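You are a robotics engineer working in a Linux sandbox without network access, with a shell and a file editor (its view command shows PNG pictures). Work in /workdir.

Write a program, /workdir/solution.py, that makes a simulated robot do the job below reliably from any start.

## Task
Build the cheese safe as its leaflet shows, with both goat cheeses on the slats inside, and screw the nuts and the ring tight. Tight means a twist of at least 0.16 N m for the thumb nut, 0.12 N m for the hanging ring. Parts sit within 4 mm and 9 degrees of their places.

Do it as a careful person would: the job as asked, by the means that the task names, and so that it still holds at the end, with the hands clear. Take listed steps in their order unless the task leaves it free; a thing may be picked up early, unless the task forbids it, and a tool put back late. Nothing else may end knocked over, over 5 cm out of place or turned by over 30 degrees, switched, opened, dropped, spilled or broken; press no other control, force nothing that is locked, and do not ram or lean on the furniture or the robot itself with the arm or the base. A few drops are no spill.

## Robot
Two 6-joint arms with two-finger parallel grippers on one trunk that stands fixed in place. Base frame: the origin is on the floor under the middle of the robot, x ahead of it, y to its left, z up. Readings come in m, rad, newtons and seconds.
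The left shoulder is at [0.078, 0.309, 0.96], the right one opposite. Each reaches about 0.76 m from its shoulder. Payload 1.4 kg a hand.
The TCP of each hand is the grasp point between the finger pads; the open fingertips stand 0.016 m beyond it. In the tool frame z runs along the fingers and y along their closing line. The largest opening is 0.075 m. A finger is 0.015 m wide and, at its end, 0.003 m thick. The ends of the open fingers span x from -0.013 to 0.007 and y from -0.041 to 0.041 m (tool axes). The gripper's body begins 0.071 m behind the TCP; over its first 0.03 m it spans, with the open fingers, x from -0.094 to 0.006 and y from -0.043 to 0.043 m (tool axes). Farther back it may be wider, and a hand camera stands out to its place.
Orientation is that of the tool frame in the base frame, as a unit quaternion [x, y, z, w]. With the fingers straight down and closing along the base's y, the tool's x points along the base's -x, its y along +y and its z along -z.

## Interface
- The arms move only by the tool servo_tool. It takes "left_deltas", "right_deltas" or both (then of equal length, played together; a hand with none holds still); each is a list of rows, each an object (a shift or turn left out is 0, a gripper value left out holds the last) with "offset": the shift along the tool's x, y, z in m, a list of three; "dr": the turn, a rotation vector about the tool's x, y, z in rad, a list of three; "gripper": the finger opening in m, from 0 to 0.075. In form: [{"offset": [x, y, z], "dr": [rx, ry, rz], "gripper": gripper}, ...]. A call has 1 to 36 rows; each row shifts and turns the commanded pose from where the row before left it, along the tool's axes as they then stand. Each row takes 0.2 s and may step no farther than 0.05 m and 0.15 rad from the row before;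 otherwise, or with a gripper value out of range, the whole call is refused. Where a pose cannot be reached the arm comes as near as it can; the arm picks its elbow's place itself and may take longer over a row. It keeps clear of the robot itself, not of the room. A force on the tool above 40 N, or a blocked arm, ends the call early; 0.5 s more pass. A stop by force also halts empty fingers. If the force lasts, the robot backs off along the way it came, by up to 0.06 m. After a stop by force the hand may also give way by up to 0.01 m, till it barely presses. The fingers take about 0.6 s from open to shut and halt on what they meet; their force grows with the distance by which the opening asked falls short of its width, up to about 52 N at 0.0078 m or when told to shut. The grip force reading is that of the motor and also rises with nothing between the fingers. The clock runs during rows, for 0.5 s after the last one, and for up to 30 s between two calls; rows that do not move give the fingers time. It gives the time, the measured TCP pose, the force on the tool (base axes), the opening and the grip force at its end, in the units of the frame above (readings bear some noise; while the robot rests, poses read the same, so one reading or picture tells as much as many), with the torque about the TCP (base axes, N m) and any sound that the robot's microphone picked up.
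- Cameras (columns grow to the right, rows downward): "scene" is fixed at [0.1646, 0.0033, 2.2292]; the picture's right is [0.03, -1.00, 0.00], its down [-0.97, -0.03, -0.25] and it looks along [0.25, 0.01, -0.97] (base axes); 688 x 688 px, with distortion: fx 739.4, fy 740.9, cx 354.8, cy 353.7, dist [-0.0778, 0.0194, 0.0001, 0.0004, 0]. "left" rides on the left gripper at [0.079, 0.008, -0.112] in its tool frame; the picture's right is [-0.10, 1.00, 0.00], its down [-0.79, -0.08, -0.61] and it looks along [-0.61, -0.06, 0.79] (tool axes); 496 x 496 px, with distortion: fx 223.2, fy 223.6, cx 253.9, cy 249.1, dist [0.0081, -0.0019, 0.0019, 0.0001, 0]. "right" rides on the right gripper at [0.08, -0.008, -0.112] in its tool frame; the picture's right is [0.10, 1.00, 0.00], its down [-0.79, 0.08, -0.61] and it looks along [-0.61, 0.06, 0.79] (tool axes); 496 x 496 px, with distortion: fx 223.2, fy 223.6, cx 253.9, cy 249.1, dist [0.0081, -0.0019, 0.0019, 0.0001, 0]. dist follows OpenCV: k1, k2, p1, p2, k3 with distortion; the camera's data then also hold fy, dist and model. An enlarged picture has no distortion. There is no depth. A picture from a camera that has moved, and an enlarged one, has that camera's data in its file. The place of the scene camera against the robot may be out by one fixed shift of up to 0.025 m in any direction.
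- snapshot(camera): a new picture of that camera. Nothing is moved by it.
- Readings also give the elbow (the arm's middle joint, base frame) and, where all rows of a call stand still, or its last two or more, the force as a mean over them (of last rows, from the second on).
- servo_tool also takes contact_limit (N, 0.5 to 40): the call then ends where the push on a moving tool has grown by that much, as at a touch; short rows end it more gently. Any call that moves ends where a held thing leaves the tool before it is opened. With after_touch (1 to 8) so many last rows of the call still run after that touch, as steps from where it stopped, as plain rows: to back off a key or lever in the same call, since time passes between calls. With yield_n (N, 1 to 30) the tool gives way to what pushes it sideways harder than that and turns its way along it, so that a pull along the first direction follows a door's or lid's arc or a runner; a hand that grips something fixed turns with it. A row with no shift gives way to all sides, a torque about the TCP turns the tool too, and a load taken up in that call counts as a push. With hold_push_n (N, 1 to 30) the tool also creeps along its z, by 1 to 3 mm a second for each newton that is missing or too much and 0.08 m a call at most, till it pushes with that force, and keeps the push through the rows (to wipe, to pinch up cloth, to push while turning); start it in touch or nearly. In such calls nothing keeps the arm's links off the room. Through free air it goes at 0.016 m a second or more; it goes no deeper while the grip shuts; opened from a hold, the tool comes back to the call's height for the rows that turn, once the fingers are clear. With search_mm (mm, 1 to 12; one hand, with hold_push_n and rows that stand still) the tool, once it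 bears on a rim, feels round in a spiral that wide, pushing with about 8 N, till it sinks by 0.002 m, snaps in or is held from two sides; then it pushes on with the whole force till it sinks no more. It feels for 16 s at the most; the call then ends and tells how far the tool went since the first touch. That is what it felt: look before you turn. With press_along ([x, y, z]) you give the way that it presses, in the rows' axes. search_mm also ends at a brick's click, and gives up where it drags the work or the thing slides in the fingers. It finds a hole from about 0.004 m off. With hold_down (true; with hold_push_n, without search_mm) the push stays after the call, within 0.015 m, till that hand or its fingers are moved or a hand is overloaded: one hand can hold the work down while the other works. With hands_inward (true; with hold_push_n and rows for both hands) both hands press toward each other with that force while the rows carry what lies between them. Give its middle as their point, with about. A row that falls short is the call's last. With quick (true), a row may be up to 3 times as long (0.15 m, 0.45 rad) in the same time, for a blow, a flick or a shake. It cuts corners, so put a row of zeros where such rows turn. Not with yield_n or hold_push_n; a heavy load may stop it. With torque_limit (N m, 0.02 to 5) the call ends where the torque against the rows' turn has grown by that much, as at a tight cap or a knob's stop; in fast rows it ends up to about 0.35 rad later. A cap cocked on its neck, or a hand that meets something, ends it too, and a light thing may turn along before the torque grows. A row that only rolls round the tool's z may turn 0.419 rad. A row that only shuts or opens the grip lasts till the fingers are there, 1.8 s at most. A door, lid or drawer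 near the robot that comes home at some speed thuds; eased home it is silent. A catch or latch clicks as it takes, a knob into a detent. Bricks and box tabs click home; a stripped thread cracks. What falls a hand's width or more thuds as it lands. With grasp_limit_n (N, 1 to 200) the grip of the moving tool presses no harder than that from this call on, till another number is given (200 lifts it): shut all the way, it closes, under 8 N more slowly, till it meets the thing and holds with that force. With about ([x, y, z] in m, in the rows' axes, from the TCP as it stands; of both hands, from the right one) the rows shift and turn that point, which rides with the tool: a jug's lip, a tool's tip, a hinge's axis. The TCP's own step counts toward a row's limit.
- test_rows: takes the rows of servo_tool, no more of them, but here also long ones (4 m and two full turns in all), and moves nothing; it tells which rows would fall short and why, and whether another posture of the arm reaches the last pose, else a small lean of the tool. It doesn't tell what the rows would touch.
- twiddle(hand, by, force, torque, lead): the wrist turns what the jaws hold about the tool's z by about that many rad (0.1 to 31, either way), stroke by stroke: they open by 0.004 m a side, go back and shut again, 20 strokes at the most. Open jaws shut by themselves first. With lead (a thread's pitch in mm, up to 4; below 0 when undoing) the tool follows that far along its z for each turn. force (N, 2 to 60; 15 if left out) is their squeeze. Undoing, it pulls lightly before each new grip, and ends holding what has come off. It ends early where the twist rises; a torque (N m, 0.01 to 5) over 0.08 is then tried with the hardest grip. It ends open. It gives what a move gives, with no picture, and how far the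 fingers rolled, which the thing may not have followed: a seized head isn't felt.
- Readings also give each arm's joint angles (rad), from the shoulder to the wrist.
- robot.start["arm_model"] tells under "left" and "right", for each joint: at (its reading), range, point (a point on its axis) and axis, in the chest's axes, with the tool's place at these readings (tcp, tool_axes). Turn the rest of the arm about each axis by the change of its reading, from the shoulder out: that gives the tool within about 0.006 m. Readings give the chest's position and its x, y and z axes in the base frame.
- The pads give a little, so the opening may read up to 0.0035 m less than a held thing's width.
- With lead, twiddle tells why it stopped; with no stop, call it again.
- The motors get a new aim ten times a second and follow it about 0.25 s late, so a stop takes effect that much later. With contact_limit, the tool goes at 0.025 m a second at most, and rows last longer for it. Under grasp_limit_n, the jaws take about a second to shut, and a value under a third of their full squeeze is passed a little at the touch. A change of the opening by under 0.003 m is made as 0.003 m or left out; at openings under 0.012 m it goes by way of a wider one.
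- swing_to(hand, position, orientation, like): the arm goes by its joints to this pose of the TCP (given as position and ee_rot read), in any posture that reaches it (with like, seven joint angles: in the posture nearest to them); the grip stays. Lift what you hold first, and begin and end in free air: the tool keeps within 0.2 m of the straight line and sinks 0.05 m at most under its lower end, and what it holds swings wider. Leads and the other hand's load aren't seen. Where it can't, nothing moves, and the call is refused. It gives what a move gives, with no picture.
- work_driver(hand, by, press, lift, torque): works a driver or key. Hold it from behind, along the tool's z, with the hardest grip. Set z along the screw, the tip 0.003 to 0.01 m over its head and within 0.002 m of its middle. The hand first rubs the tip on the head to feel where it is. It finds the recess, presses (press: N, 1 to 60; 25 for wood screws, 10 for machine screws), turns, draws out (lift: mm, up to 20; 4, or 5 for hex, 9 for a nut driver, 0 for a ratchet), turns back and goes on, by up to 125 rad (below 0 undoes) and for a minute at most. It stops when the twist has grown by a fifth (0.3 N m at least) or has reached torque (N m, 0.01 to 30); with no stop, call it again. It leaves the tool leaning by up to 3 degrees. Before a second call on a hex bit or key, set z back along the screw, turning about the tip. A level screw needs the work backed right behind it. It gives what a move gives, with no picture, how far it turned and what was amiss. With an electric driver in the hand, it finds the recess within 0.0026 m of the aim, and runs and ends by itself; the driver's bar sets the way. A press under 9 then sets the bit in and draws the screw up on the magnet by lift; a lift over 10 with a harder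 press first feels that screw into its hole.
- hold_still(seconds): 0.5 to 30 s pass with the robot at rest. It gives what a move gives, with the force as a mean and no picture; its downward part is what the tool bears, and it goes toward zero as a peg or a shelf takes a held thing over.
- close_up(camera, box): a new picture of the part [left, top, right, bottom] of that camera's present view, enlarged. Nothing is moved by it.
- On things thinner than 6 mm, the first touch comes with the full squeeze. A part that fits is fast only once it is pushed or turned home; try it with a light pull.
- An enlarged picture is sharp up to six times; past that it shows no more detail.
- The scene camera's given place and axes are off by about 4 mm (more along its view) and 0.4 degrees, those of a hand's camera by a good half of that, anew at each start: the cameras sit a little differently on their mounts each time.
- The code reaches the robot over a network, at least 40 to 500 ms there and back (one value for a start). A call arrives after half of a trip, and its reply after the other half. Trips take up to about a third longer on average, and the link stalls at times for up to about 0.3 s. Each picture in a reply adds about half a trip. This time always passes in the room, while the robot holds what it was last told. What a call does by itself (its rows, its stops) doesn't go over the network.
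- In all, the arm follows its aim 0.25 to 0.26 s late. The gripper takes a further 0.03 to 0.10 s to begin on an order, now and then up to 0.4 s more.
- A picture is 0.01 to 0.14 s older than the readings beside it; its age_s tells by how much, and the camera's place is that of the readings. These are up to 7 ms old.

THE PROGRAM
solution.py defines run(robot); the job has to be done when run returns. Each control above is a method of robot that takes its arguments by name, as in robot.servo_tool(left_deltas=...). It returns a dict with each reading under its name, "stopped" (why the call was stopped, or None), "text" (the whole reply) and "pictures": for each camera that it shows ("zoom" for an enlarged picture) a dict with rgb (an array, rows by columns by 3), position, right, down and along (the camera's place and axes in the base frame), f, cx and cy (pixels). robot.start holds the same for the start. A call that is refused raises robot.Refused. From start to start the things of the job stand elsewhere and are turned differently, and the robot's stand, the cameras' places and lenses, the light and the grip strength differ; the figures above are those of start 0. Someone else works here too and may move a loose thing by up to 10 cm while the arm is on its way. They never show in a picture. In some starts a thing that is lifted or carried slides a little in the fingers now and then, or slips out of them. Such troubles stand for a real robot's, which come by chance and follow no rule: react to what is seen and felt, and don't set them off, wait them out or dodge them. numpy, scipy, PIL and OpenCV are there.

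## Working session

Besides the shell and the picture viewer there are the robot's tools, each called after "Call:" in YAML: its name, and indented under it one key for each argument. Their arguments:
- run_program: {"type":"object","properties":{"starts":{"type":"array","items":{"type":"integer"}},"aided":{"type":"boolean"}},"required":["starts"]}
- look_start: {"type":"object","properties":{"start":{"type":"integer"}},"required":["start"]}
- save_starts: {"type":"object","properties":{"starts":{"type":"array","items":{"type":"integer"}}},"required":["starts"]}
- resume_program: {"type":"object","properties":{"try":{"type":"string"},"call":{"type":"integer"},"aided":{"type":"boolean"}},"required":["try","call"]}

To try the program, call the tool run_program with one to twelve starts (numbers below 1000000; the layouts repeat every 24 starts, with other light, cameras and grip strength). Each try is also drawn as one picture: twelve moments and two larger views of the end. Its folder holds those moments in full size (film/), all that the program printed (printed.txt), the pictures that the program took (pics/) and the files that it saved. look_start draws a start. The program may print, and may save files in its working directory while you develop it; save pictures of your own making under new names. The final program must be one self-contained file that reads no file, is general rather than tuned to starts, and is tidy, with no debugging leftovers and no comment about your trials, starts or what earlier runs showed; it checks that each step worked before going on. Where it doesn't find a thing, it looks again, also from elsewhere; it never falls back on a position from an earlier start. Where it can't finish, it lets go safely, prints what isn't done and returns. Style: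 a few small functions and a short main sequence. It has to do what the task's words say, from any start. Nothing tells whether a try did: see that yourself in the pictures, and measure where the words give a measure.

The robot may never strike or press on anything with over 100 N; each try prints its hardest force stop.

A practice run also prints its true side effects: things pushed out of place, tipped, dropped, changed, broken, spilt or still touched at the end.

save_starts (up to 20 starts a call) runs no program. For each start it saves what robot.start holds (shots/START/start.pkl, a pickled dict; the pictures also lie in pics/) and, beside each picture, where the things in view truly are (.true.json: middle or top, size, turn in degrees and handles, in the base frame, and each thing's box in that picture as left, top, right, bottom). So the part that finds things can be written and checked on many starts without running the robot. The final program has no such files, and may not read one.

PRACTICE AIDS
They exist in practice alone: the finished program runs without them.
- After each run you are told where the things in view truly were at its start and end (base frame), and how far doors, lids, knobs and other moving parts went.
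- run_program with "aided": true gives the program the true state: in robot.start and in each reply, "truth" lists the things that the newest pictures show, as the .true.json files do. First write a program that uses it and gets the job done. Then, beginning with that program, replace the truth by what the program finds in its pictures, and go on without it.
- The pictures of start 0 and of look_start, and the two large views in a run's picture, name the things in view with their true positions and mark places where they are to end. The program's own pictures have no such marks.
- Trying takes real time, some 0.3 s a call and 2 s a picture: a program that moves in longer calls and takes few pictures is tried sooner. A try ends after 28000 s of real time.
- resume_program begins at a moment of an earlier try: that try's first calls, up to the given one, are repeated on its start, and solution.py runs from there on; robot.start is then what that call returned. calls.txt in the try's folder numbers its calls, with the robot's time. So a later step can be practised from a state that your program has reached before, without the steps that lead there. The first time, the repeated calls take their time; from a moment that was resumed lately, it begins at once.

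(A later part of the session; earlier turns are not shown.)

```bash
cd /workdir; cat src/c_vision.py
```

```text
# ---------------------------------------------------------------- pictures

# Log red/green, log blue/green and log brightness against the table's colour: middles and spreads.
COLOUR_MIDDLE = np.array([(0, 0, -0.05), (-0.68, 0.25, 0.05), (-0.11, -0.24, 0.25), (-0.1, -0.7, 0.2), (-0.28, -0.07, 0.8),
                          (-0.31, 0.16, -0.65), (-0.33, 0.17, 0.6)])
COLOUR_SPREAD = np.array([(0.08, 0.06, 0.3), (0.15, 0.1, 0.45), (0.11, 0.08, 0.45), (0.16, 0.2, 0.6), (0.06, 0.07, 0.3),
                          (0.11, 0.1, 0.45), (0.07, 0.07, 0.5)])
# How well a colour that is seen (row) stands for one that is expected (column): shade and gloss change colours.
ALIKE = np.maximum(np.eye(7, 8), 0.3 * np.outer(np.arange(7) != TABLE, np.arange(8) != TABLE))
ALIKE[[CREAM, WOOD, WOOD], [BRASS, BRASS, CREAM]] = 0.7, 0.5, 0.5


class View:
    """A picture and the camera that took it."""

    def __init__(self, picture, camera):
        self.camera, self.rgb, self.size = camera, picture["rgb"], len(picture["rgb"])
        self.focal = vec(picture["f"], picture.get("fy", picture["f"]))
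        self.centre, self.dist = vec(picture["cx"], picture["cy"]) - 0.5, picture.get("dist")
        self.smooth = cv2.GaussianBlur(self.rgb.astype(np.float32), (0, 0), 0.7)

    @property
    def T(self):
        return self.camera.T

    def project(self, points):
        local = carry(inverse(self.T), points)
        x, y = np.moveaxis(local[..., :2] / np.maximum(local[..., 2:], 1e-3), -1, 0)
        if self.dist is not None:
            k1, k2, p1, p2, _ = self.dist
            r2 = np.minimum(x * x + y * y, 4.0)
            gain = 1 + k1 * r2 + k2 * r2 * r2
            x, y = x * gain + 2 * p1 * x * y + p2 * (r2 + 2 * x * x), y * gain + p1 * (r2 + 2 * y * y) + 2 * p2 * x * y
        return np.stack([x, y], -1) * self.focal + self.centre

    def rays(self, pixels):
        xy = (np.reshape(pixels, (-1, 2)) - self.centre) / self.focal
        if self.dist is not None and len(xy):
            xy = cv2.undistortPoints(xy[:, None], np.eye(3), np.array(self.dist, float))[:, 0]
        return unit(np.c_[xy, np.ones(len(xy))] @ self.T[:3, :3].T)

    def on_level(self, pixels, z):
        origin, rays = self.T[:3, 3], self.rays(pixels)
        return origin + rays * (z - origin[2]) / np.minimum(rays[:, 2:], -1e-3)

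    def scale(self, point):
        """Pixels to a metre at this point."""
        return self.focal[0] / max(np.linalg.norm(point - self.T[:3, 3]), 0.08)

    def inside(self, pixels, margin=0):
        return ((pixels > margin) & (pixels < self.size - 1 - margin)).all(-1)

    def sample(self, pixels):
        return cv2.remap(self.smooth, pixels.astype(np.float32), None, cv2.INTER_LINEAR, borderMode=cv2.BORDER_REPLICATE)

    def like(self):
        return self.colours(self.smooth)

    def colours(self, rgb):
        """For each pixel, how much it looks like each of the known colours."""
        r, g, b = np.moveaxis(np.log(rgb + 2.0) - self.camera.white, -1, 0)
        seen = np.stack([r - g, b - g, (r + g + b) / 3], -1).astype(np.float32)
        far = (((seen[..., None, :] - COLOUR_MIDDLE) / COLOUR_SPREAD) ** 2).sum(-1)
        like = (1 + far / 8) ** -4
        return like / like.sum(-1, keepdims=True) @ ALIKE


def camera_pose(picture):
    R = np.array([picture["right"], picture["down"], picture["along"]]).T
    return pose(picture["position"], Rotation.from_matrix(R).as_matrix())


class Camera(Frame):
    """The scene camera, or one that rides on an arm."""

    def __init__(self, robot, name, arm=None):
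        picture = robot.start["pictures"][name]
        self.nominal = (inverse(arm.reading) if arm else np.eye(4)) @ camera_pose(picture)
        super().__init__(self.nominal, arm)
        self.robot, self.name, self.white = robot, name, None
        self.whole = View(picture, self)

    def zoom(self, points, least=0.2):
        """An enlarged picture round these points; least is its smallest share of the whole view."""
        size = self.whole.size
        pixels = np.clip(self.whole.project(np.reshape(points, (-1, 3))), 0, size)
        half = np.clip(np.ptp(pixels, axis=0).max() * 0.55, least * size / 2, size / 2)
        middle = np.clip((pixels.min(0) + pixels.max(0)) / 2, half, size - half)
        box = [int(edge) for edge in (*(middle - half), *(middle + half))]
        picture = self.robot.close_up(camera=self.name, box=box)["pictures"]["zoom"]
        if self.parent:
            self.parent.locate(camera_pose(picture) @ inverse(self.nominal))
        return View(picture, self)


def cast(bodies, origin, rays):
    """Depth, colour and number of the body that each ray meets first; the table's number is -1."""
    depth = np.where(rays[:, 2] < -1e-3, (TABLE_Z - origin[2]) / np.minimum(rays[:, 2], -1e-3), np.inf)
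    on_top = (np.abs(origin[:2] + rays[:, :2] * np.minimum(depth, 9)[:, None]) < (1.0, 0.8)).all(1)
    colours, owners = np.where(on_top & np.isfinite(depth), TABLE, OTHER), np.full(len(rays), -1)
    for number, body in enumerate(bodies):
        T = body.T
        way = carry(T, body.shape.middle) - origin
        near = np.flatnonzero(way @ way - np.maximum(rays @ way, 0) ** 2 < body.shape.reach ** 2)
        if len(near):
            run, colour = body.shape.cast(carry(inverse(T), origin), rays[near] @ T[:3, :3])
            first = run < depth[near]
            depth[near[first]], colours[near[first]], owners[near[first]] = run[first], colour[first], number
    return depth, colours, owners


def render(view, bodies, step, low=(0, 0), high=(np.inf, np.inf)):
    """Pixels on a grid, with the depth, colour and body that the models put there."""
    pixels = np.stack(np.meshgrid(*[np.arange(max(a, 0) + step / 2, min(b, view.size - 1), step) for a, b in zip(low, high)]), -1)
    return (pixels, *(a.reshape(pixels.shape[:2]) for a in cast(bodies, view.T[:3, 3], view.rays(pixels))))


def outline(view, body, marks):
    """Places and directions of a body's edge marks, as this camera sees them."""
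    T = body.T
    points, directions = carry(T, marks[:, :3]), marks[:, 3:6] @ T[:3, :3].T
    return points + marks[:, 6:] * unit(np.cross(directions, points - view.T[:3, 3])), directions


def visible_marks(view, body, bodies):
    """The marks of a body that nothing hides, with their pixels, normals and the colours on either side."""
    origin = view.T[:3, 3]
    points, directions = outline(view, body, body.shape.marks)
    pixels = view.project(points)
    along = view.project(points + MM * directions) - pixels
    run = np.linalg.norm(points - origin, axis=1)
    keep = view.inside(pixels, 4) & ((points - origin) @ view.T[:3, 2] > 0.03)
    keep &= np.linalg.norm(along, axis=1) > 0.25 * MM * view.focal[0] / run
    numbers, pixels, normals = np.flatnonzero(keep), pixels[keep], unit(along[keep]) @ [[0, 1], [-1, 0]]
    aside = max(1.5, view.focal[0] / 500) * normals
    rays = np.r_[unit(points[keep] - origin), view.rays(np.r_[pixels - aside, pixels + aside])]
    depth, colours, owners = (a.reshape(3, -1) for a in cast(bodies, origin, rays))
    slack = 1.2 * MM + np.abs(body.shape.marks[numbers, 6]) * 0.7
    robot = np.array([b.kind == "robot" for b in bodies] + [False])
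    keep = (depth[0] > run[keep] - slack) & ~(robot[owners] & (depth < run[keep] + 0.01)).any(0)
    return numbers[keep], pixels[keep], normals[keep], colours[1:, keep].T


def find_edges(view, pixels, normals, sides, reach):
    """For each expected edge: how far along its normal the picture has it, and how clearly."""
    steps = np.arange(-int(reach) - 3, int(reach) + 4.0)
    line = pixels[:, None] + steps[:, None] * normals[:, None]
    along = (normals @ [[0, 1], [-1, 0]])[:, None] * 1.5
    rgb = (view.sample(line - along) + view.sample(line) + view.sample(line + along)) / 3
    slope = np.linalg.norm(rgb[:, 2:] - rgb[:, :-2], axis=-1)
    contrast = slope[:, 1:-1] / (rgb[:, 2:-2].mean(-1) + 25)
    like, rows = view.colours(rgb), np.arange(len(pixels))
    first, second = like[rows, :, sides[:, 0]], like[rows, :, sides[:, 1]]
    first_drop, second_rise = first[:, :-4] - first[:, 4:], second[:, 4:] - second[:, :-4]
    fits = np.where((sides[:, :1] == sides[:, 1:]), 0.35 * (first[:, :-4] + first[:, 4:]),
                    0.1 + np.maximum(first_drop, second_rise) * 0.6 + np.minimum(first_drop, second_rise) * 0.3)
    fits = np.where((sides == OTHER).any(1)[:, None], np.maximum(fits, 0.5), fits)
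    peak = (slope[:, 1:-1] >= slope[:, :-2]) & (slope[:, 1:-1] > slope[:, 2:])
    clear = peak * np.maximum(fits, 0) * contrast ** 2 / (contrast ** 2 + 0.12 ** 2)
    best = (clear * np.exp(-0.6 * (steps[2:-2] / reach) ** 2)).argmax(1)
    before, top, after = (slope[rows, best + k] for k in range(3))
    return steps[best + 2] + np.clip(0.5 * (before - after) / np.minimum(before - 2 * top + after, -1e-6), -0.5, 0.5), clear[rows, best]


def match(view, body, bodies, reach):
    """Pairs a body's visible edges with edges in the picture, no farther off than reach."""
    numbers, pixels, normals, sides = visible_marks(view, body, bodies)
    if len(numbers) < 6:
        return None
    scale = view.scale(carry(body.T, body.shape.marks[numbers, :3].mean(0)))
    reach = np.clip(reach * scale, 2, 40)
    offsets, clear = find_edges(view, pixels, normals, sides, reach)
    return SimpleNamespace(view=view, body=body, marks=body.shape.marks[numbers], normals=normals,
                           found=pixels + offsets[:, None] * normals, clear=clear, reach=reach, scale=scale)


def misfit(pair):
    points, _ = outline(pair.view, pair.body, pair.marks)
    return points, ((pair.view.project(points) - pair.found) * pair.normals).sum(1)


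def normal_equations(belief, pairs):
    H, b = np.zeros_like(belief.P), np.zeros(len(belief.P))
    for pair in pairs:
        (points, error), camera = misfit(pair), pair.view.T
        local = carry(inverse(camera), points)
        across = pair.normals * pair.view.focal / local[:, 2:]
        slope = np.c_[across, -(across * local[:, :2]).sum(1) / local[:, 2]] @ camera[:3, :3].T
        J, S = np.c_[slope, np.cross(points, slope)], belief.slope(pair.body) - belief.slope(pair.view.camera)
        weight = pair.clear / (1 + (error / (0.3 * pair.reach)) ** 2) ** 2
        weight *= min(1, 3 / np.sqrt(len(error))) / (0.4 ** 2 + (0.2 * MM * pair.scale) ** 2)
        H, b = H + S.T @ (J.T @ (J * weight[:, None])) @ S, b + S.T @ (J.T @ (weight * error))
    return H, b


def in_view(view, body):
    middle = carry(body.T, body.shape.middle)
    ahead = (middle - view.T[:3, 3]) @ view.T[:3, 2] > -body.shape.reach
    return ahead and len(body.shape.marks) and view.inside(view.project(carry(body.T, body.shape.marks[::3, :3]))).any()


def stray(belief, view, body):
    """How far from their expected places a body's edges may lie, across the line of sight."""
    doubt = belief.doubt(body, view.camera, pose(carry(body.T, body.shape.middle), view.T[:3, :3]))
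    return 2.2 * np.hypot(doubt[:2].max(), doubt[3:].max() * body.shape.reach)


def fit(belief, views, targets, bodies, reach=None, first_step=None):
    """Corrects all that is believed till the targets' edges lie on the pictures' edges."""
    moved = np.zeros(len(belief.P)) if first_step is None else first_step
    belief.nudge(moved)
    seen = [(view, body, reach or min(stray(belief, view, body), 0.012)) for view in views for body in targets if in_view(view, body)]
    farthest = max([far for _, _, far in seen], default=0)
    for share in (1, 0.8, 0.5, 0.3, 0.15, 0) if farthest > 4 * MM else (1, 0.5, 0):
        pairs = [pair for view, body, far in seen if (pair := match(view, body, bodies, MM + share * far))]
        for _ in range(3):
            H, b = normal_equations(belief, pairs)
            P = np.linalg.solve(np.eye(len(H)) + belief.P @ H, belief.P)
            step = P @ (H @ moved - b) - moved
            belief.nudge(step)
            moved = moved + step
    belief.P = (P + P.T) / 2
    return pairs


def agreement(pairs, body=None):
    """The share of the expected edges that was found in place, and their number."""
    good = [np.minimum(pair.clear / 0.25, 1) * (np.abs(misfit(pair)[1]) < max(1.0, 0.6 * MM * pair.scale))
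            for pair in pairs if body in (None, pair.body)]
    return (np.concatenate(good).mean(), sum(map(len, good))) if good else (0.0, 0)


def table_white(view, bodies):
    """The camera's colour of the table, against which all other colours are judged."""
    pixels, depth, colours, _ = render(view, bodies, view.size / 60)
    spots = view.on_level(pixels, TABLE_Z).reshape(*depth.shape, 3)
    near = (colours == TABLE) & (np.abs(spots[..., :2] - (0.6, 0)) < (0.25, 0.55)).all(-1)
    seen = np.log(view.sample(pixels)[near] + 2)
    reddest = seen[:, 0] - seen[:, 1] + 0.5 * (seen[:, 2] - seen[:, 1])
    return np.median(seen[reddest > np.percentile(reddest, 80) - 0.12], 0)


def coloured_points(view, bodies, targets):
    """Points on and round the targets, but not at their very outline: their expected colours, and which are on the targets."""
    corners = np.clip(view.project(np.vstack([carry(body.T, body.shape.corners) for body in targets])), 0, view.size)
    step = max(np.sqrt(np.prod(np.ptp(corners, axis=0))) / 45, 2)
    pixels, depth, colours, owners = render(view, bodies, step, corners.min(0) - 5 * step, corners.max(0) + 5 * step)
    wanted = np.isin(owners, [bodies.index(body) for body in targets])
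    if not wanted.any():
        return np.zeros((0, 3)), np.zeros(0, int), np.zeros(0, bool)
    off_outline = step * (distance_transform_edt(wanted) + distance_transform_edt(~wanted) - 0.5)
    keep = (off_outline > 2.5) & (wanted | (off_outline < 5 * step))
    keep &= (colours != OTHER) & ~np.array([body.kind == "robot" for body in bodies] + [False])[owners]
    return view.T[:3, 3] + view.rays(pixels[keep]) * depth[keep, None], colours[keep], wanted[keep]


def likeness(view, body, bodies):
    """How well the colours on and round a body fit the picture; None if too little of it can be seen."""
    points, colours, on = coloured_points(view, bodies, [body])
    if on.sum() < 25:
        return None
    like = view.colours(view.sample(view.project(points)[None]))[0, np.arange(len(points)), colours]
    return min(like[side].mean() for side in (on, ~on) if side.any())


def merit(pairs, views, body, bodies):
    """From 0 to 2: how well a body's edges and colours fit the pictures; None if it is hidden. In shade, good edges stand in for the colours."""
    share, count = agreement(pairs, body)
    likes = [like for view in views if (like := likeness(view, body, bodies)) is not None]
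    return share + max(*likes, 0.6 * share) if likes and count >= 10 else None


def read_grooves(belief, view, post, bodies):
    """Gathers on which faces a post is grooved, by where it isn't blue. Tells whether its model had to be turned."""
    spots = [(13, z) for z in range(12, 90, 15)] + [(10, -0.1), (10, 100.1)] * 2
    probes = np.array([[(x, y, z) for y in (0, -8.5, 8.5)] for x, z in spots]) * MM
    points = np.array([carry(post.T @ turn(k * np.pi / 2 * EZ), probes) for k in range(4)]).reshape(-1, 3)
    origin, pixels = view.T[:3, 3], view.project(points)
    seen = view.inside(pixels, 3) & (cast(bodies, origin, unit(points - origin))[0] > np.linalg.norm(points - origin, axis=1) - MM)
    blue = view.colours(view.sample(pixels[None]))[0, :, BLUE].reshape(4, -1, 3)
    flanks, pixels = blue[..., 1:].min(-1), pixels.reshape(4, -1, 3, 2)
    weight = seen.reshape(4, -1, 3).all(-1) * np.clip(np.linalg.norm(pixels[:, :, 1] - pixels[:, :, 2], axis=-1) / 15 - 0.6, 0, 1)
    post.grooves = 0.9 * post.grooves + (weight * (flanks > 0.35) * np.clip(0.7 * flanks - blue[..., 0], -0.25, 0.25)).sum(1)
    first = (post.grooves + np.roll(post.grooves, -1) + (0.05, 0, 0, 0)).argmax()
    post.grooves = np.roll(post.grooves, -first)
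    belief.relabel(post, turn(first * np.pi / 2 * EZ))
    return first != 0


def colour_fit(view, targets, bodies, cells=124):
    """A function that tells, for small motions of the targets, how well their colours would then fit the picture."""
    points, colours, _ = coloured_points(view, bodies, targets)
    like = view.colours(cv2.resize(view.smooth, (cells, cells), interpolation=cv2.INTER_AREA))
    like[render(view, [body for body in bodies if body.kind == "robot"], view.size / cells)[3] >= 0] = 0.3

    def score(motions):
        pixels = view.project(points + motions[:, None, :3] + np.cross(motions[:, None, 3:], points))
        x, y = np.clip(np.moveaxis(pixels, -1, 0) * cells / view.size, 0, cells - 1).astype(int)
        return np.where(view.inside(pixels), like[y, x, colours], 0.3).mean(1)

    return score if len(points) >= 20 else None


def rough_step(belief, views, targets, bodies, alone=False):
    """A first correction, from draws of what may be, that brings the colours in the pictures into place."""
    fits = [score for view in views if (score := colour_fit(view, targets, bodies))]
    if not fits:
        return np.zeros(len(belief.P))
    S = belief.slope(targets[0]) - belief.slope(None if alone else views[0].camera)
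    root = np.linalg.cholesky(S @ belief.P @ S.T + 1e-12 * np.eye(6))
    draws = RANDOM.normal(size=(900, 6)) * 1.3
    for _ in range(4):
        scores = np.mean([score(draws @ root.T) for score in fits], 0) - 0.001 * (draws ** 2).sum(1)
        best = draws[np.argsort(-scores)[:12]]
        draws = np.r_[best, RANDOM.multivariate_normal(best[:4].mean(0), np.cov(best.T), 250)]
    return belief.P @ S.T @ np.linalg.solve(root.T, best[0])
```

```bash
cd /workdir; cat src/d_arm.py src/e_find.py src/f_ways.py
```

```text
# ---------------------------------------------------------------- arms

JOINT_LOW, JOINT_HIGH = vec(-2.4, -1.2, 0.4, -1.48, -1.42, -1.99), vec(2.4, 2.0, 2.9, 1.48, 1.42, 1.99)
JOINT_AXES = (2, 1, 1, 1, 0, 2)
JOINT_SHIFTS = [(0, 0, 0), (0.02, 0, 0), (0, 0, 0.264), (-0.06, 0, 0.245), (0, 0, 0.074), (0, 0, 0)]
WRIST_TO_TCP = vec(0.044, 0, 0.1663)
LINK_MASSES = vec(0, 0, 0.9, 0.5, 0.6, 0.8)
# Each joint may read wrong by a fixed angle, by a share of its angle, by its load and by its play.
JOINT_DOUBT = np.repeat(vec(2.0, 0.6, 0.25, 0.13), 6) * DEG
MIDDLE_POSTURE = vec(0, 0.6, 1.3, 0.8, 0, 0)


def joint_frames(shoulder, q):
    """The frames behind the six joints, and the tool's; q may be a stack of postures."""
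    frames, T = [], pose(shoulder)
    for angle, axis, shift in zip(np.moveaxis(q, -1, 0), JOINT_AXES, JOINT_SHIFTS):
        step, a, b = np.tile(pose(shift), (*np.shape(angle), 1, 1)), (axis + 1) % 3, (axis + 2) % 3
        step[..., a, a] = step[..., b, b] = np.cos(angle)
        step[..., b, a], step[..., a, b] = np.sin(angle), -np.sin(angle)
        frames.append(T := T @ step)
    return frames + [T @ pose(WRIST_TO_TCP)]


def joint_angles(shoulder, T):
    """The posture for each tool pose; where it is too far, the elbow comes out straight."""
    x, y, z = np.moveaxis(T[..., :3, 3] - T[..., :3, :3] @ WRIST_TO_TCP - shoulder, -1, 0)
    swivel = np.arctan2(y, x)
    c, s = np.cos(swivel)[..., None], np.sin(swivel)[..., None]
    ahead, aside = c * T[..., 0, :3] + s * T[..., 1, :3], c * T[..., 1, :3] - s * T[..., 0, :3]
    pitch = np.arctan2(ahead[..., 2], T[..., 2, 2])
    out, up = np.hypot(x, y) - 0.02 - 0.074 * np.sin(pitch), z - 0.074 * np.cos(pitch)
    upper, fore = 0.264, np.hypot(0.06, 0.245)
    bend = np.arccos(np.clip((out ** 2 + up ** 2 - upper ** 2 - fore ** 2) / (2 * upper * fore), -1, 1))
    lift, elbow = np.arctan2(out, up) - np.arctan2(fore * np.sin(bend), upper + fore * np.cos(bend)), bend + np.arctan2(0.06, 0.245)
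    return np.stack([swivel, lift, elbow, wrap(pitch - lift - elbow), -np.arcsin(np.clip(aside[..., 2], -1, 1)),
                     np.arctan2(aside[..., 0], aside[..., 1])], -1)


def leeway(q):
    """How far a posture is from the nearest end of a joint; below zero it can't be taken."""
    return np.minimum(q - JOINT_LOW, JOINT_HIGH - q).min(-1)


def heading_pose(p, heading, pitch):
    """The tool at p, leaning by pitch from straight down towards the heading."""
    return pose(p, rotation(heading * EZ) @ rotation((np.pi - pitch) * EY))


class Arm(Frame):
    """One arm. As a frame it is the true pose of the tool, which the filter tells from the read one."""

    def __init__(self, robot, name, belief):
        super().__init__(np.eye(4))
        self.robot, self.name, self.belief = robot, name, belief
        self.side = 1 if name == "left" else -1
        self.shoulder, self.errors, self.read_q = vec(0.06, 0.3 * self.side, 0.96), np.zeros(24), None
        self.hand, self.held = Body("robot", np.eye(4), self, hand_shape(75)), None
        self.links = [Body("robot", np.eye(4), shape=shape) for shape in LINKS]
        self.bodies, self.park, self.width = self.links + [self.hand], vec(1.7 * self.side, -0.1, 1.55, 1.2, 0, 0), None
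        belief.add(self, JOINT_DOUBT)
        self.read(robot.start)
        self.aim, self.errand, self.mishaps = self.reading, None, []
        self.camera = belief.add(Camera(robot, name, self), spread(2.2, 0.25))

    @property
    def parked(self):
        return np.abs(self.q - self.park).max() < 0.2

    @property
    def has_lost(self):
        return self.held is not None and self.gap < max(self.width - 6 * MM, 2 * MM)

    def tool(self, q):
        return joint_frames(self.shoulder, q)[-1]

    def posture(self, T):
        return joint_angles(self.shoulder, T)

    def error_terms(self, q):
        """The joints' axes and places, and how the joints' errors follow from the filter's entries."""
        frames = joint_frames(self.shoulder, q)
        axes, places = np.array([T[:3, k] for T, k in zip(frames, JOINT_AXES)]), np.array([T[:3, 3] for T in frames[:6]])
        masses = np.r_[places[:5], [carry(frames[6], (-0.035, 0, -0.1))]]
        loads = [np.cross(LINK_MASSES[k:] @ (masses[k:] - places[k]), -9.81 * EZ) @ axes[k] for k in range(6)]
        return axes, places, np.hstack([np.eye(6), np.diag(q - MIDDLE_POSTURE), np.diag(loads), np.eye(6)])

    def read(self, reply):
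        self.gap, self.force = reply[self.name + "_finger_gap"], vec(*reply.get(self.name + "_mean force", reply[self.name + "_wrist_force"]))
        self.twist = reply[self.name + "_wrist_torque"][2]
        self.hand.shape = hand_shape(round(self.gap / MM))
        self.locate(pose(reply[self.name + "_position"], Rotation.from_quat(reply[self.name + "_ee_rot"]).as_matrix()))

    def locate(self, reading):
        """Takes in a new reading of the tool's pose. What was known of the joints' play fades as they move."""
        q = self.posture(reading)
        if self.read_q is not None:
            travel = np.abs(q - self.read_q)
            keep = np.exp(-(travel + 0.2 * travel.sum()) / 0.1)
            self.belief.fade(self.index[18:], keep, JOINT_DOUBT[18:])
            self.errors = self.errors * np.r_[np.ones(18), keep]
        self.reading, self.read_q, self.terms = reading, q, self.error_terms(q)
        self.nudge(0)

    def nudge(self, step):
        axes, places, terms = self.terms
        self.errors = self.errors + step
        self.q = self.read_q + terms @ self.errors
        frames = joint_frames(self.shoulder, self.q)
        self.local = frames[-1]
        self.gain = adjoint(inverse(self.local)) @ np.c_[np.cross(places, axes), axes].T @ terms
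        for link, T in zip(self.links, frames[1:4]):
            link.local = T

    def rows(self, postures, speed=1.0, since=None):
        """Rows that take the true tool through these postures, from where the rows before have left its aim."""
        rows, last_q = [], self.q if since is None else since
        for q in postures:
            tools = self.tool(np.linspace(last_q, q, 7))
            lengths = np.array([np.linalg.norm(difference(A, B).reshape(2, 3), axis=1) for A, B in zip(tools, tools[1:])])
            for true_q in np.linspace(last_q, q, int((lengths.max(0) * 6 / (0.04, 0.125)).max() / speed) + 2)[1:]:
                goal = self.tool(true_q - self.error_terms(true_q)[2] @ self.errors)
                step, self.aim = difference(self.aim, goal), goal
                count = int((np.linalg.norm(step.reshape(2, 3), axis=1) / (0.049, 0.148)).max()) + 1
                rows += [dict(offset=(step[:3] @ rotation(step[3:] * k / count) / count).tolist(), dr=(step[3:] / count).tolist()) for k in range(count)]
            last_q = q
        return rows

    def line(self, goal, start=None, spacing=0.02):
        """Postures along the straight line to a tool pose."""
        start = self.T if start is None else start
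        shift, twist = np.linalg.norm(difference(start, goal).reshape(2, 3), axis=1)
        shares = np.linspace(0, 1, int(max(shift / spacing, twist / 0.12)) + 2)[1:]
        return self.posture(np.array([between(start, goal, share) for share in shares]))


# ---------------------------------------------------------------- finding parts

def resting(kind, *turns):
    """How a part lies on the table after these turns, against a flat frame under its middle."""
    shape, T = SHAPES[kind], functools.reduce(np.matmul, [turn(v) for v in turns], np.eye(4))
    return shifted(T, -np.r_[carry(T, shape.middle)[:2], carry(T, shape.corners)[:, 2].min()])


# For each kind: its colour, and its ways to lie with the turns to try (step and span, in degrees).
LOOKS = dict(
    roof=(BLUE, [(resting("roof"), 5, 90)]),
    base=(WOOD, [(resting("base"), 5, 90)]),
    rack=(WOOD, [(resting("rack"), 5, 180)]),
    leaflet=(PAPER, [(resting("leaflet", -48 * DEG * EZ), 6, 100)]),
    post=(BLUE, [(resting("post"), 18, 360), (resting("post", np.pi / 2 * EY), 8, 180)]),
    cheese=(CREAM, [(resting("cheese"), 360, 360), (resting("cheese", np.pi / 2 * EY), 15, 180)]),
    slat=(WOOD, [(resting("slat"), 4, 180)]),
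    nut=(BRASS, [(resting("nut"), 360, 360), (resting("nut", np.pi / 2 * EY), 30, 360), (resting("nut", np.pi * EY), 360, 360)]),
    ring=(DARK, [(resting("ring", -106.2 * DEG * EX), 15, 360), (resting("ring"), 20, 180)]),
    panel=(WOOD, [(resting("panel", np.pi / 2 * EX), 6, 180)]))
# Moves after which a part looks much the same.
VARIANTS = dict(base=np.array([np.eye(4), turn(np.pi / 2 * EZ)]), rack=np.array([pose((0, y, 0)) for y in (0, 0.05, -0.05)]))


def on_table(shift_mm, turn_deg):
    return spread(vec(shift_mm, shift_mm, 0.25), vec(0.2, 0.2, turn_deg))


def table_bounds(view, bodies):
    """How far ahead of the robot the table begins, and where it ends to the right and to the left."""
    def beginning(points, level):
        """The number of the column of points in which the table's colour begins; hidden points don't count."""
        pixels = view.project(points)
        shown = view.inside(pixels) & (cast(robot, view.T[:3, 3], view.rays(pixels))[2].reshape(pixels.shape[:2]) < 0)
        columns = zip(view.colours(view.sample(pixels))[..., TABLE].T, shown.T)
        share = np.array([np.percentile(like[seen], 65) if seen.sum() > 5 else -1 for like, seen in columns])
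        return np.cumsum(np.where(share < 0, -0.01, share - level * np.percentile(share, 85))).argmin()

    def grid(xs, ys):
        return np.stack(np.meshgrid(xs, ys, TABLE_Z), -1)[:, :, 0]

    robot, xs, ys = [body for body in bodies if body.kind == "robot"], np.arange(0.1, 0.6, MM), np.arange(0.75, 0.3, -3 * MM)
    ends = [side * ys[beginning(grid(np.arange(0.38, 0.85, 0.01), side * ys).swapaxes(0, 1), 0.7)] for side in SIGNS]
    return xs[beginning(grid(xs, np.arange(ends[0] + 0.02, ends[1] - 0.02, 0.005)), 0.8)], *ends


def unexplained(cell, view, colour):
    """For each pixel: how much it has this colour without a known body being the reason, and whether one covers it."""
    bodies = cell.bodies()
    _, _, colours, owners = render(view, bodies, 2)
    opaque = np.array([body.kind in ("robot", "leaflet") for body in bodies] + [False])[owners]
    reason = opaque | (owners >= 0) & ((colours == colour) | (colours == OTHER))

    def grown(mask, by):
        return cv2.dilate(cv2.resize(mask.astype(np.uint8), (view.size,) * 2), np.ones((by, by))) > 0

    return view.like[..., colour].astype(np.float32) * ~grown(reason, 3), grown(owners >= 0, 1)


def template(view, shape, T, colour):
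    """Pixel offsets on a shape and just round it, from the pixel of its middle."""
    centre, corners = view.project(carry(T, shape.middle)), view.project(carry(T, shape.corners))
    step = max(np.sqrt(np.prod(np.ptp(corners, axis=0))) / 28, 1.0)
    grid = np.stack(np.meshgrid(*[np.arange(a - 3 * step, b + 3 * step, step) for a, b in zip(corners.min(0), corners.max(0))]), -1)
    depth, colours = shape.cast(carry(inverse(T), view.T[:3, 3]), view.rays(grid) @ T[:3, :3])
    on = (np.isfinite(depth) & (colours == colour)).reshape(grid.shape[:2])
    around = (cv2.dilate(on.astype(np.uint8), np.ones((5, 5))) > 0) & ~np.isfinite(depth).reshape(on.shape)
    return [np.round(grid[mask] - centre).astype(int) for mask in (on, around)]


def proposals(cell, view, kind):
    """Poses at which a part of this kind would explain the picture's colours, the best first."""
    (colour, rests), shape, found = LOOKS[kind], SHAPES[kind], []
    like, covered = unexplained(cell, view, colour)
    tile = view.size // (8 if shape.reach < 0.1 else 4)
    inner, plain = np.where(covered, np.maximum(like, 0.35), like), np.uint8(like > 0.6)

    def mean(picture, pixels):
        return cv2.remap(picture, pixels.astype(np.int16), None, cv2.INTER_NEAREST, borderMode=cv2.BORDER_REPLICATE).mean(1)

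    for (rest, step, span), corner in itertools.product(rests, itertools.product(range(0, view.size, tile), repeat=2)):
        height = TABLE_Z + carry(rest, shape.middle)[2]
        spot = view.on_level(vec(*corner) + tile / 2, height)[0]
        if not (0.05 < spot[0] < 1.15 and abs(spot[1]) < 0.85):
            continue
        size = view.scale(spot) * np.sort(shape.high - shape.low)[1]
        seeds = corner + np.stack(np.meshgrid(*[np.arange(0, tile, max(int(size / 16), 2))] * 2), -1).reshape(-1, 2)
        about = seeds[:, None] + RANDOM.normal(0, size / 4, (24, 2)).astype(int)
        seeds = seeds[(mean(like, about) > 0.42) | (mean(plain, about) > 0.2)]
        for yaw in np.arange(0, span, step) * DEG if len(seeds) else ():
            on, around = template(view, shape, flat(*spot[:2], yaw) @ rest, colour)
            scores = mean(inner, seeds[:, None] + on) - mean(like, seeds[:, None] + around)
            odds = 1.0 if rest is rests[0][0] else 0.8
            found.append((scores.max() * odds, flat(*view.on_level(seeds[scores.argmax()], height)[0, :2], yaw) @ rest))
    kept = []
    for score, T in sorted(found, key=lambda entry: -entry[0]):
        new = all(np.abs(difference(T, other) / spread(20, 40)).max() > 1 for _, other in kept)
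        if score > 0.22 and len(kept) < 12 and new and cell.edge - 0.06 < T[0, 3] < 1.05:
            kept.append((score, T))
    return kept


def try_pose(cell, view, body, T, leaning):
    """Fits a body that is not known yet from one guess. Gives the merit and the filter's state, and undoes the fit."""
    belief, bodies, before, results = cell.belief, cell.bodies() + [body], cell.belief.state(), []
    belief.put(body, T, None, on_table(3 + 70 * body.shape.reach, 5) + leaning)
    belief.nudge(rough_step(belief, [view], [body], bodies, alone=True))
    for rough in body.T @ VARIANTS.get(body.kind, np.eye(4)[None]):
        belief.restore(before)
        belief.put(body, rough, None, spread(20, 3) if body.kind == "leaflet" else on_table(40, 12) + leaning)
        pairs, body.grooves = fit(belief, [view], [body], bodies, 3 * MM + 0.05 * body.shape.reach), np.zeros(4)
        if body.kind == "post" and read_grooves(belief, view, body, bodies):
            belief.loosen(body, on_table(5, 10) + leaning / 2)
            pairs = fit(belief, [view], [body], bodies, 3 * MM)
        results.append(((merit(pairs, [view], body, bodies) or 0) * stands_free(body, body.T, cell.things), belief.state()))
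    belief.restore(before)
    return best_of(results)


def best_of(results):
    return max(results, key=lambda result: result[0])


def confirm(cell, camera, body, T, least):
    """Fits a body to a close picture round a proposed pose; it stays there if edges and colours agree."""
    view = camera.zoom(carry(T, body.shape.corners * 1.15))
    score, state = try_pose(cell, view, body, T, 0)
    if 0.55 < score < 1.35:
        middle = carry(T, body.shape.middle)
        near = [other for _, other in proposals(cell, view, body.kind) if np.linalg.norm(carry(other, body.shape.middle) - middle) < 0.025]
        score, state = best_of([(score, state)] + [try_pose(cell, view, body, other, 0) for other in near[:4]])
        if 0.75 < score < 1.25:
            leaning = [try_pose(cell, view, body, other, spread((0, 0, 3), (5, 5, 0))) for other in [T] + near[:2]]
            score, state = best_of([(score, state)] + [(other - 0.15, state) for other, state in leaning])
    trace("confirm", body.kind, round(score, 2))
    if score > least:
        cell.belief.restore(state)
    return score > least


def stands_free(body, T, others):
    """Whether a body at this pose would leave the others their room."""
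    depths = [other.shape.distance(carry(inverse(other.T) @ T, body.shape.skin)) for other in others]
    return all((depth < 1.5 * MM).mean() < 0.3 and (depth < -MM).mean() < 0.15 for depth in depths)


def find(cell, view, missing, least=1.27):
    """Looks in one picture for the bodies that are missing, the plainest first; those that fit with this merit join the known ones."""
    for plain, kind in itertools.product((0.55, 0.25), LOOKS):
        wanted, refused = [body for body in missing if body.kind == kind and body not in cell.things], 0
        for score, T in proposals(cell, view, kind) if wanted else ():
            if wanted and score > plain - 2 * SHAPES[kind].reach and refused < 3 and stands_free(wanted[-1], T, cell.things):
                if confirm(cell, view.camera, wanted[-1], T, least if kind in SEATS else 1.08):
                    cell.things.append(wanted.pop())
                else:
                    refused += 1
                trace("find", kind, round(score, 2))


# ---------------------------------------------------------------- free ways

FAR = 0.03


def table_gaps(shape, poses):
    return (poses[..., 2, :3] @ shape.corners.T).min(-1) + poses[..., 2, 3] - TABLE_Z


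def gaps(shape, poses, bodies):
    """For each pose of a shape: how near it comes to the bodies, up to FAR. The robot counts as 15 mm nearer."""
    result, middles, back = np.full(len(poses), FAR), poses[:, :3, :3] @ shape.middle + poses[:, :3, 3], inverse(poses)
    for body in bodies:
        T, extra = body.T, 15 * MM * (body.kind == "robot")
        off = np.abs(carry(inverse(T), middles) - body.shape.middle) - (body.shape.high - body.shape.low) / 2
        near = np.flatnonzero(np.linalg.norm(np.maximum(off, 0), axis=1) < shape.reach + FAR)
        for some in np.array_split(near, len(near) // 100 + 1):
            D = (back[some] @ T).astype(np.float32)
            points = D[:, :3, :3] @ body.shape.skin.T.astype(np.float32) + D[:, :3, 3:]
            room = ((shape.high - shape.low) / 2 + FAR + extra).astype(np.float32)[:, None]
            which, number = np.nonzero((np.abs(points - shape.middle.astype(np.float32)[:, None]) < room).all(1))
            if len(which):
                np.minimum.at(result, some[which], shape.distance(points[which, :, number]) - extra)
    return result


def clearance(arm, postures, bodies, hand=None):
    """For each posture: how near the arm, its hand and its load come to the bodies and the table."""
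    frames = joint_frames(arm.shoulder, postures)
    movers = [(hand or arm.hand.shape, frames[6]), (LINKS[1], frames[2]), (LINKS[2], frames[3])]
    if arm.held and not hand:
        movers.append((arm.held.shape, frames[6] @ arm.held.local))
    return np.min([np.minimum(gaps(shape, poses, bodies), table_gaps(shape, poses)) for shape, poses in movers], 0)


def is_free(cell, arm, first, last, ends, margin):
    """Whether the arm gets from one posture to another by this margin; near the route's ends it may pass more closely."""
    postures = np.linspace(first, last, int(np.abs(last - first).max() / 0.035) + 3)
    places = arm.tool(postures)[:, :3, 3]
    need = np.min([np.minimum(margin, min(gap - MM, margin / 4) + 4 * margin * np.linalg.norm(places - end, axis=1)) for end, gap in ends], 0)
    if arm.held and cell.inset(places).min() < min(0.03, *(cell.inset(end) - MM for end, _ in ends)):
        return False
    return all((clearance(arm, postures[k::3], cell.obstacles(arm)) >= need[k::3]).all() for k in range(3))


def way_points(cell, arm, first, last):
    """Postures over both ends of a route, and others that lie more or less between them."""
    lifted = np.array([shifted(arm.tool(q), rise * EZ + back * unit((arm.shoulder - arm.tool(q)[:3, 3]) * (1, 1, 0)))
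                       for q in (first, last) for rise, back in ((0.03, 0), (0.06, 0.01), (0.11, 0), (0.11, 0.06), (0.17, 0.1), (0.03, 0.08))])
    blends = first + RANDOM.uniform(0, 1, (60, 1)) * (last - first)
    noise = RANDOM.normal(size=(60, 3)) * (0.25, 0.35, 0.25) - (0, 0.35, 0)
    blends[:, :4] += np.c_[noise, -noise[:, 1:].sum(1)]
    postures = np.clip(np.r_[arm.posture(lifted), blends], JOINT_LOW + 0.05, JOINT_HIGH - 0.05)
    return postures[clearance(arm, postures, cell.obstacles(arm)) > np.where(np.arange(len(postures)) < len(lifted), 0.002, 0.02)]


def cheapest_path(costs, sources, ends):
    """The cheapest chain of nodes from one of the sources to one of the ends."""
    totals, before, _ = dijkstra(np.where(np.isfinite(costs), costs + 1e-9, 0), indices=sources, return_predecessors=True, min_only=True)
    path = [min(ends, key=totals.__getitem__)]
    while before[path[0]] >= 0:
        path.insert(0, before[path[0]])
    return path if len(path) > 1 else None


def route(cell, arm, goal, margin=0.02):
    """Postures that lead to the goal clear of everything, or None."""
    nodes = np.array([arm.q, goal])
    ends = list(zip(arm.tool(nodes)[:, :3, 3], clearance(arm, nodes, cell.obstacles(arm))))
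    if ends[1][1] < 0:
        return None
    if is_free(cell, arm, *nodes, ends, margin):
        return [goal]
    nodes = np.r_[nodes, way_points(cell, arm, *nodes)]
    places, checked = arm.tool(nodes)[:, :3, 3], set()
    costs = np.abs(nodes - nodes[:, None]).max(-1) + 4 * np.linalg.norm(places - places[:, None], axis=-1) + 0.15
    costs[0, 1] = np.inf
    while len(checked) < 250 and (path := cheapest_path(costs, [0], [1])):
        for a, b in zip(path, path[1:]):
            if (a, b) not in checked and not is_free(cell, arm, nodes[a], nodes[b], ends, margin):
                costs[a, b] = np.inf
            checked.add((a, b))
            if costs[a, b] == np.inf:
                break
        else:
            return nodes[path[1:]]
    return route(cell, arm, goal, margin / 2) if margin > 0.006 else None


def hides(arm, posture, camera):
    """How much of the table an arm hides from a camera in this posture, and a little more the farther it is swung round."""
    frames, rays = joint_frames(arm.shoulder, posture), unit(RANDOM.uniform((0.18, -0.65, TABLE_Z), (0.7, 0.5, TABLE_Z), (20000, 3)) - camera.p)
    bodies = [Body("robot", frames[k], shape=shape) for k, shape in zip((1, 2, 3, 6), (*LINKS, arm.hand.shape))]
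    return (cast(bodies, camera.p, rays)[2] >= 0).mean() + 0.02 * abs(posture[0])


def viewpoint(cell, arm, points, distance, across=None, shun=(), lowest=0.0):
    """A posture from which the arm's camera sees these points; across names a line of sight to differ from."""
    postures = np.r_[[arm.q], RANDOM.uniform(JOINT_LOW + 0.15, JOINT_HIGH - 0.15, (30000, 6)) * (0.6, 1, 1, 1, 0.8, 0.8)]
    tools = arm.tool(postures)
    cameras = tools @ arm.camera.local
    sight = points.mean(0) - cameras[:, :3, 3]
    x, y, z = np.einsum("ni,nij->jn", unit(sight), cameras[:, :3, :3])
    cost = np.abs(np.linalg.norm(sight, axis=1) - distance) / 0.08 + 0.3 * np.abs(postures - arm.q).max(1)
    cost += np.where((z > 0) & (np.hypot(x * 0.7, y + 0.35) < 0.25) & (tools[:, 2, 3] > TABLE_Z + lowest), 0, np.inf)
    if across is None:
        cost += 2 * unit(sight)[:, 2]
    else:
        cost += 3 * (unit(sight * (1, 1, 0)) @ unit(across * (1, 1, 0))) ** 2 + 3 * np.abs(unit(sight)[:, 2] + 0.35)
    cost[0] -= 0.7
    best = np.argsort(cost)[:min(80, np.isfinite(cost).sum())]
    bodies = cell.obstacles(arm)
    best = best[clearance(arm, postures[best], bodies + list(shun)) > FAR - MM] if len(best) else best
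    for number in best[:40]:
        origin = cameras[number, :3, 3]
        depth = cast(bodies, origin, unit(points - origin))[0]
        cost[number] += 8 * (depth < np.linalg.norm(points - origin, axis=1) - 0.02).mean()
    return postures[min(best[:40], key=cost.__getitem__)] if len(best) else None
```

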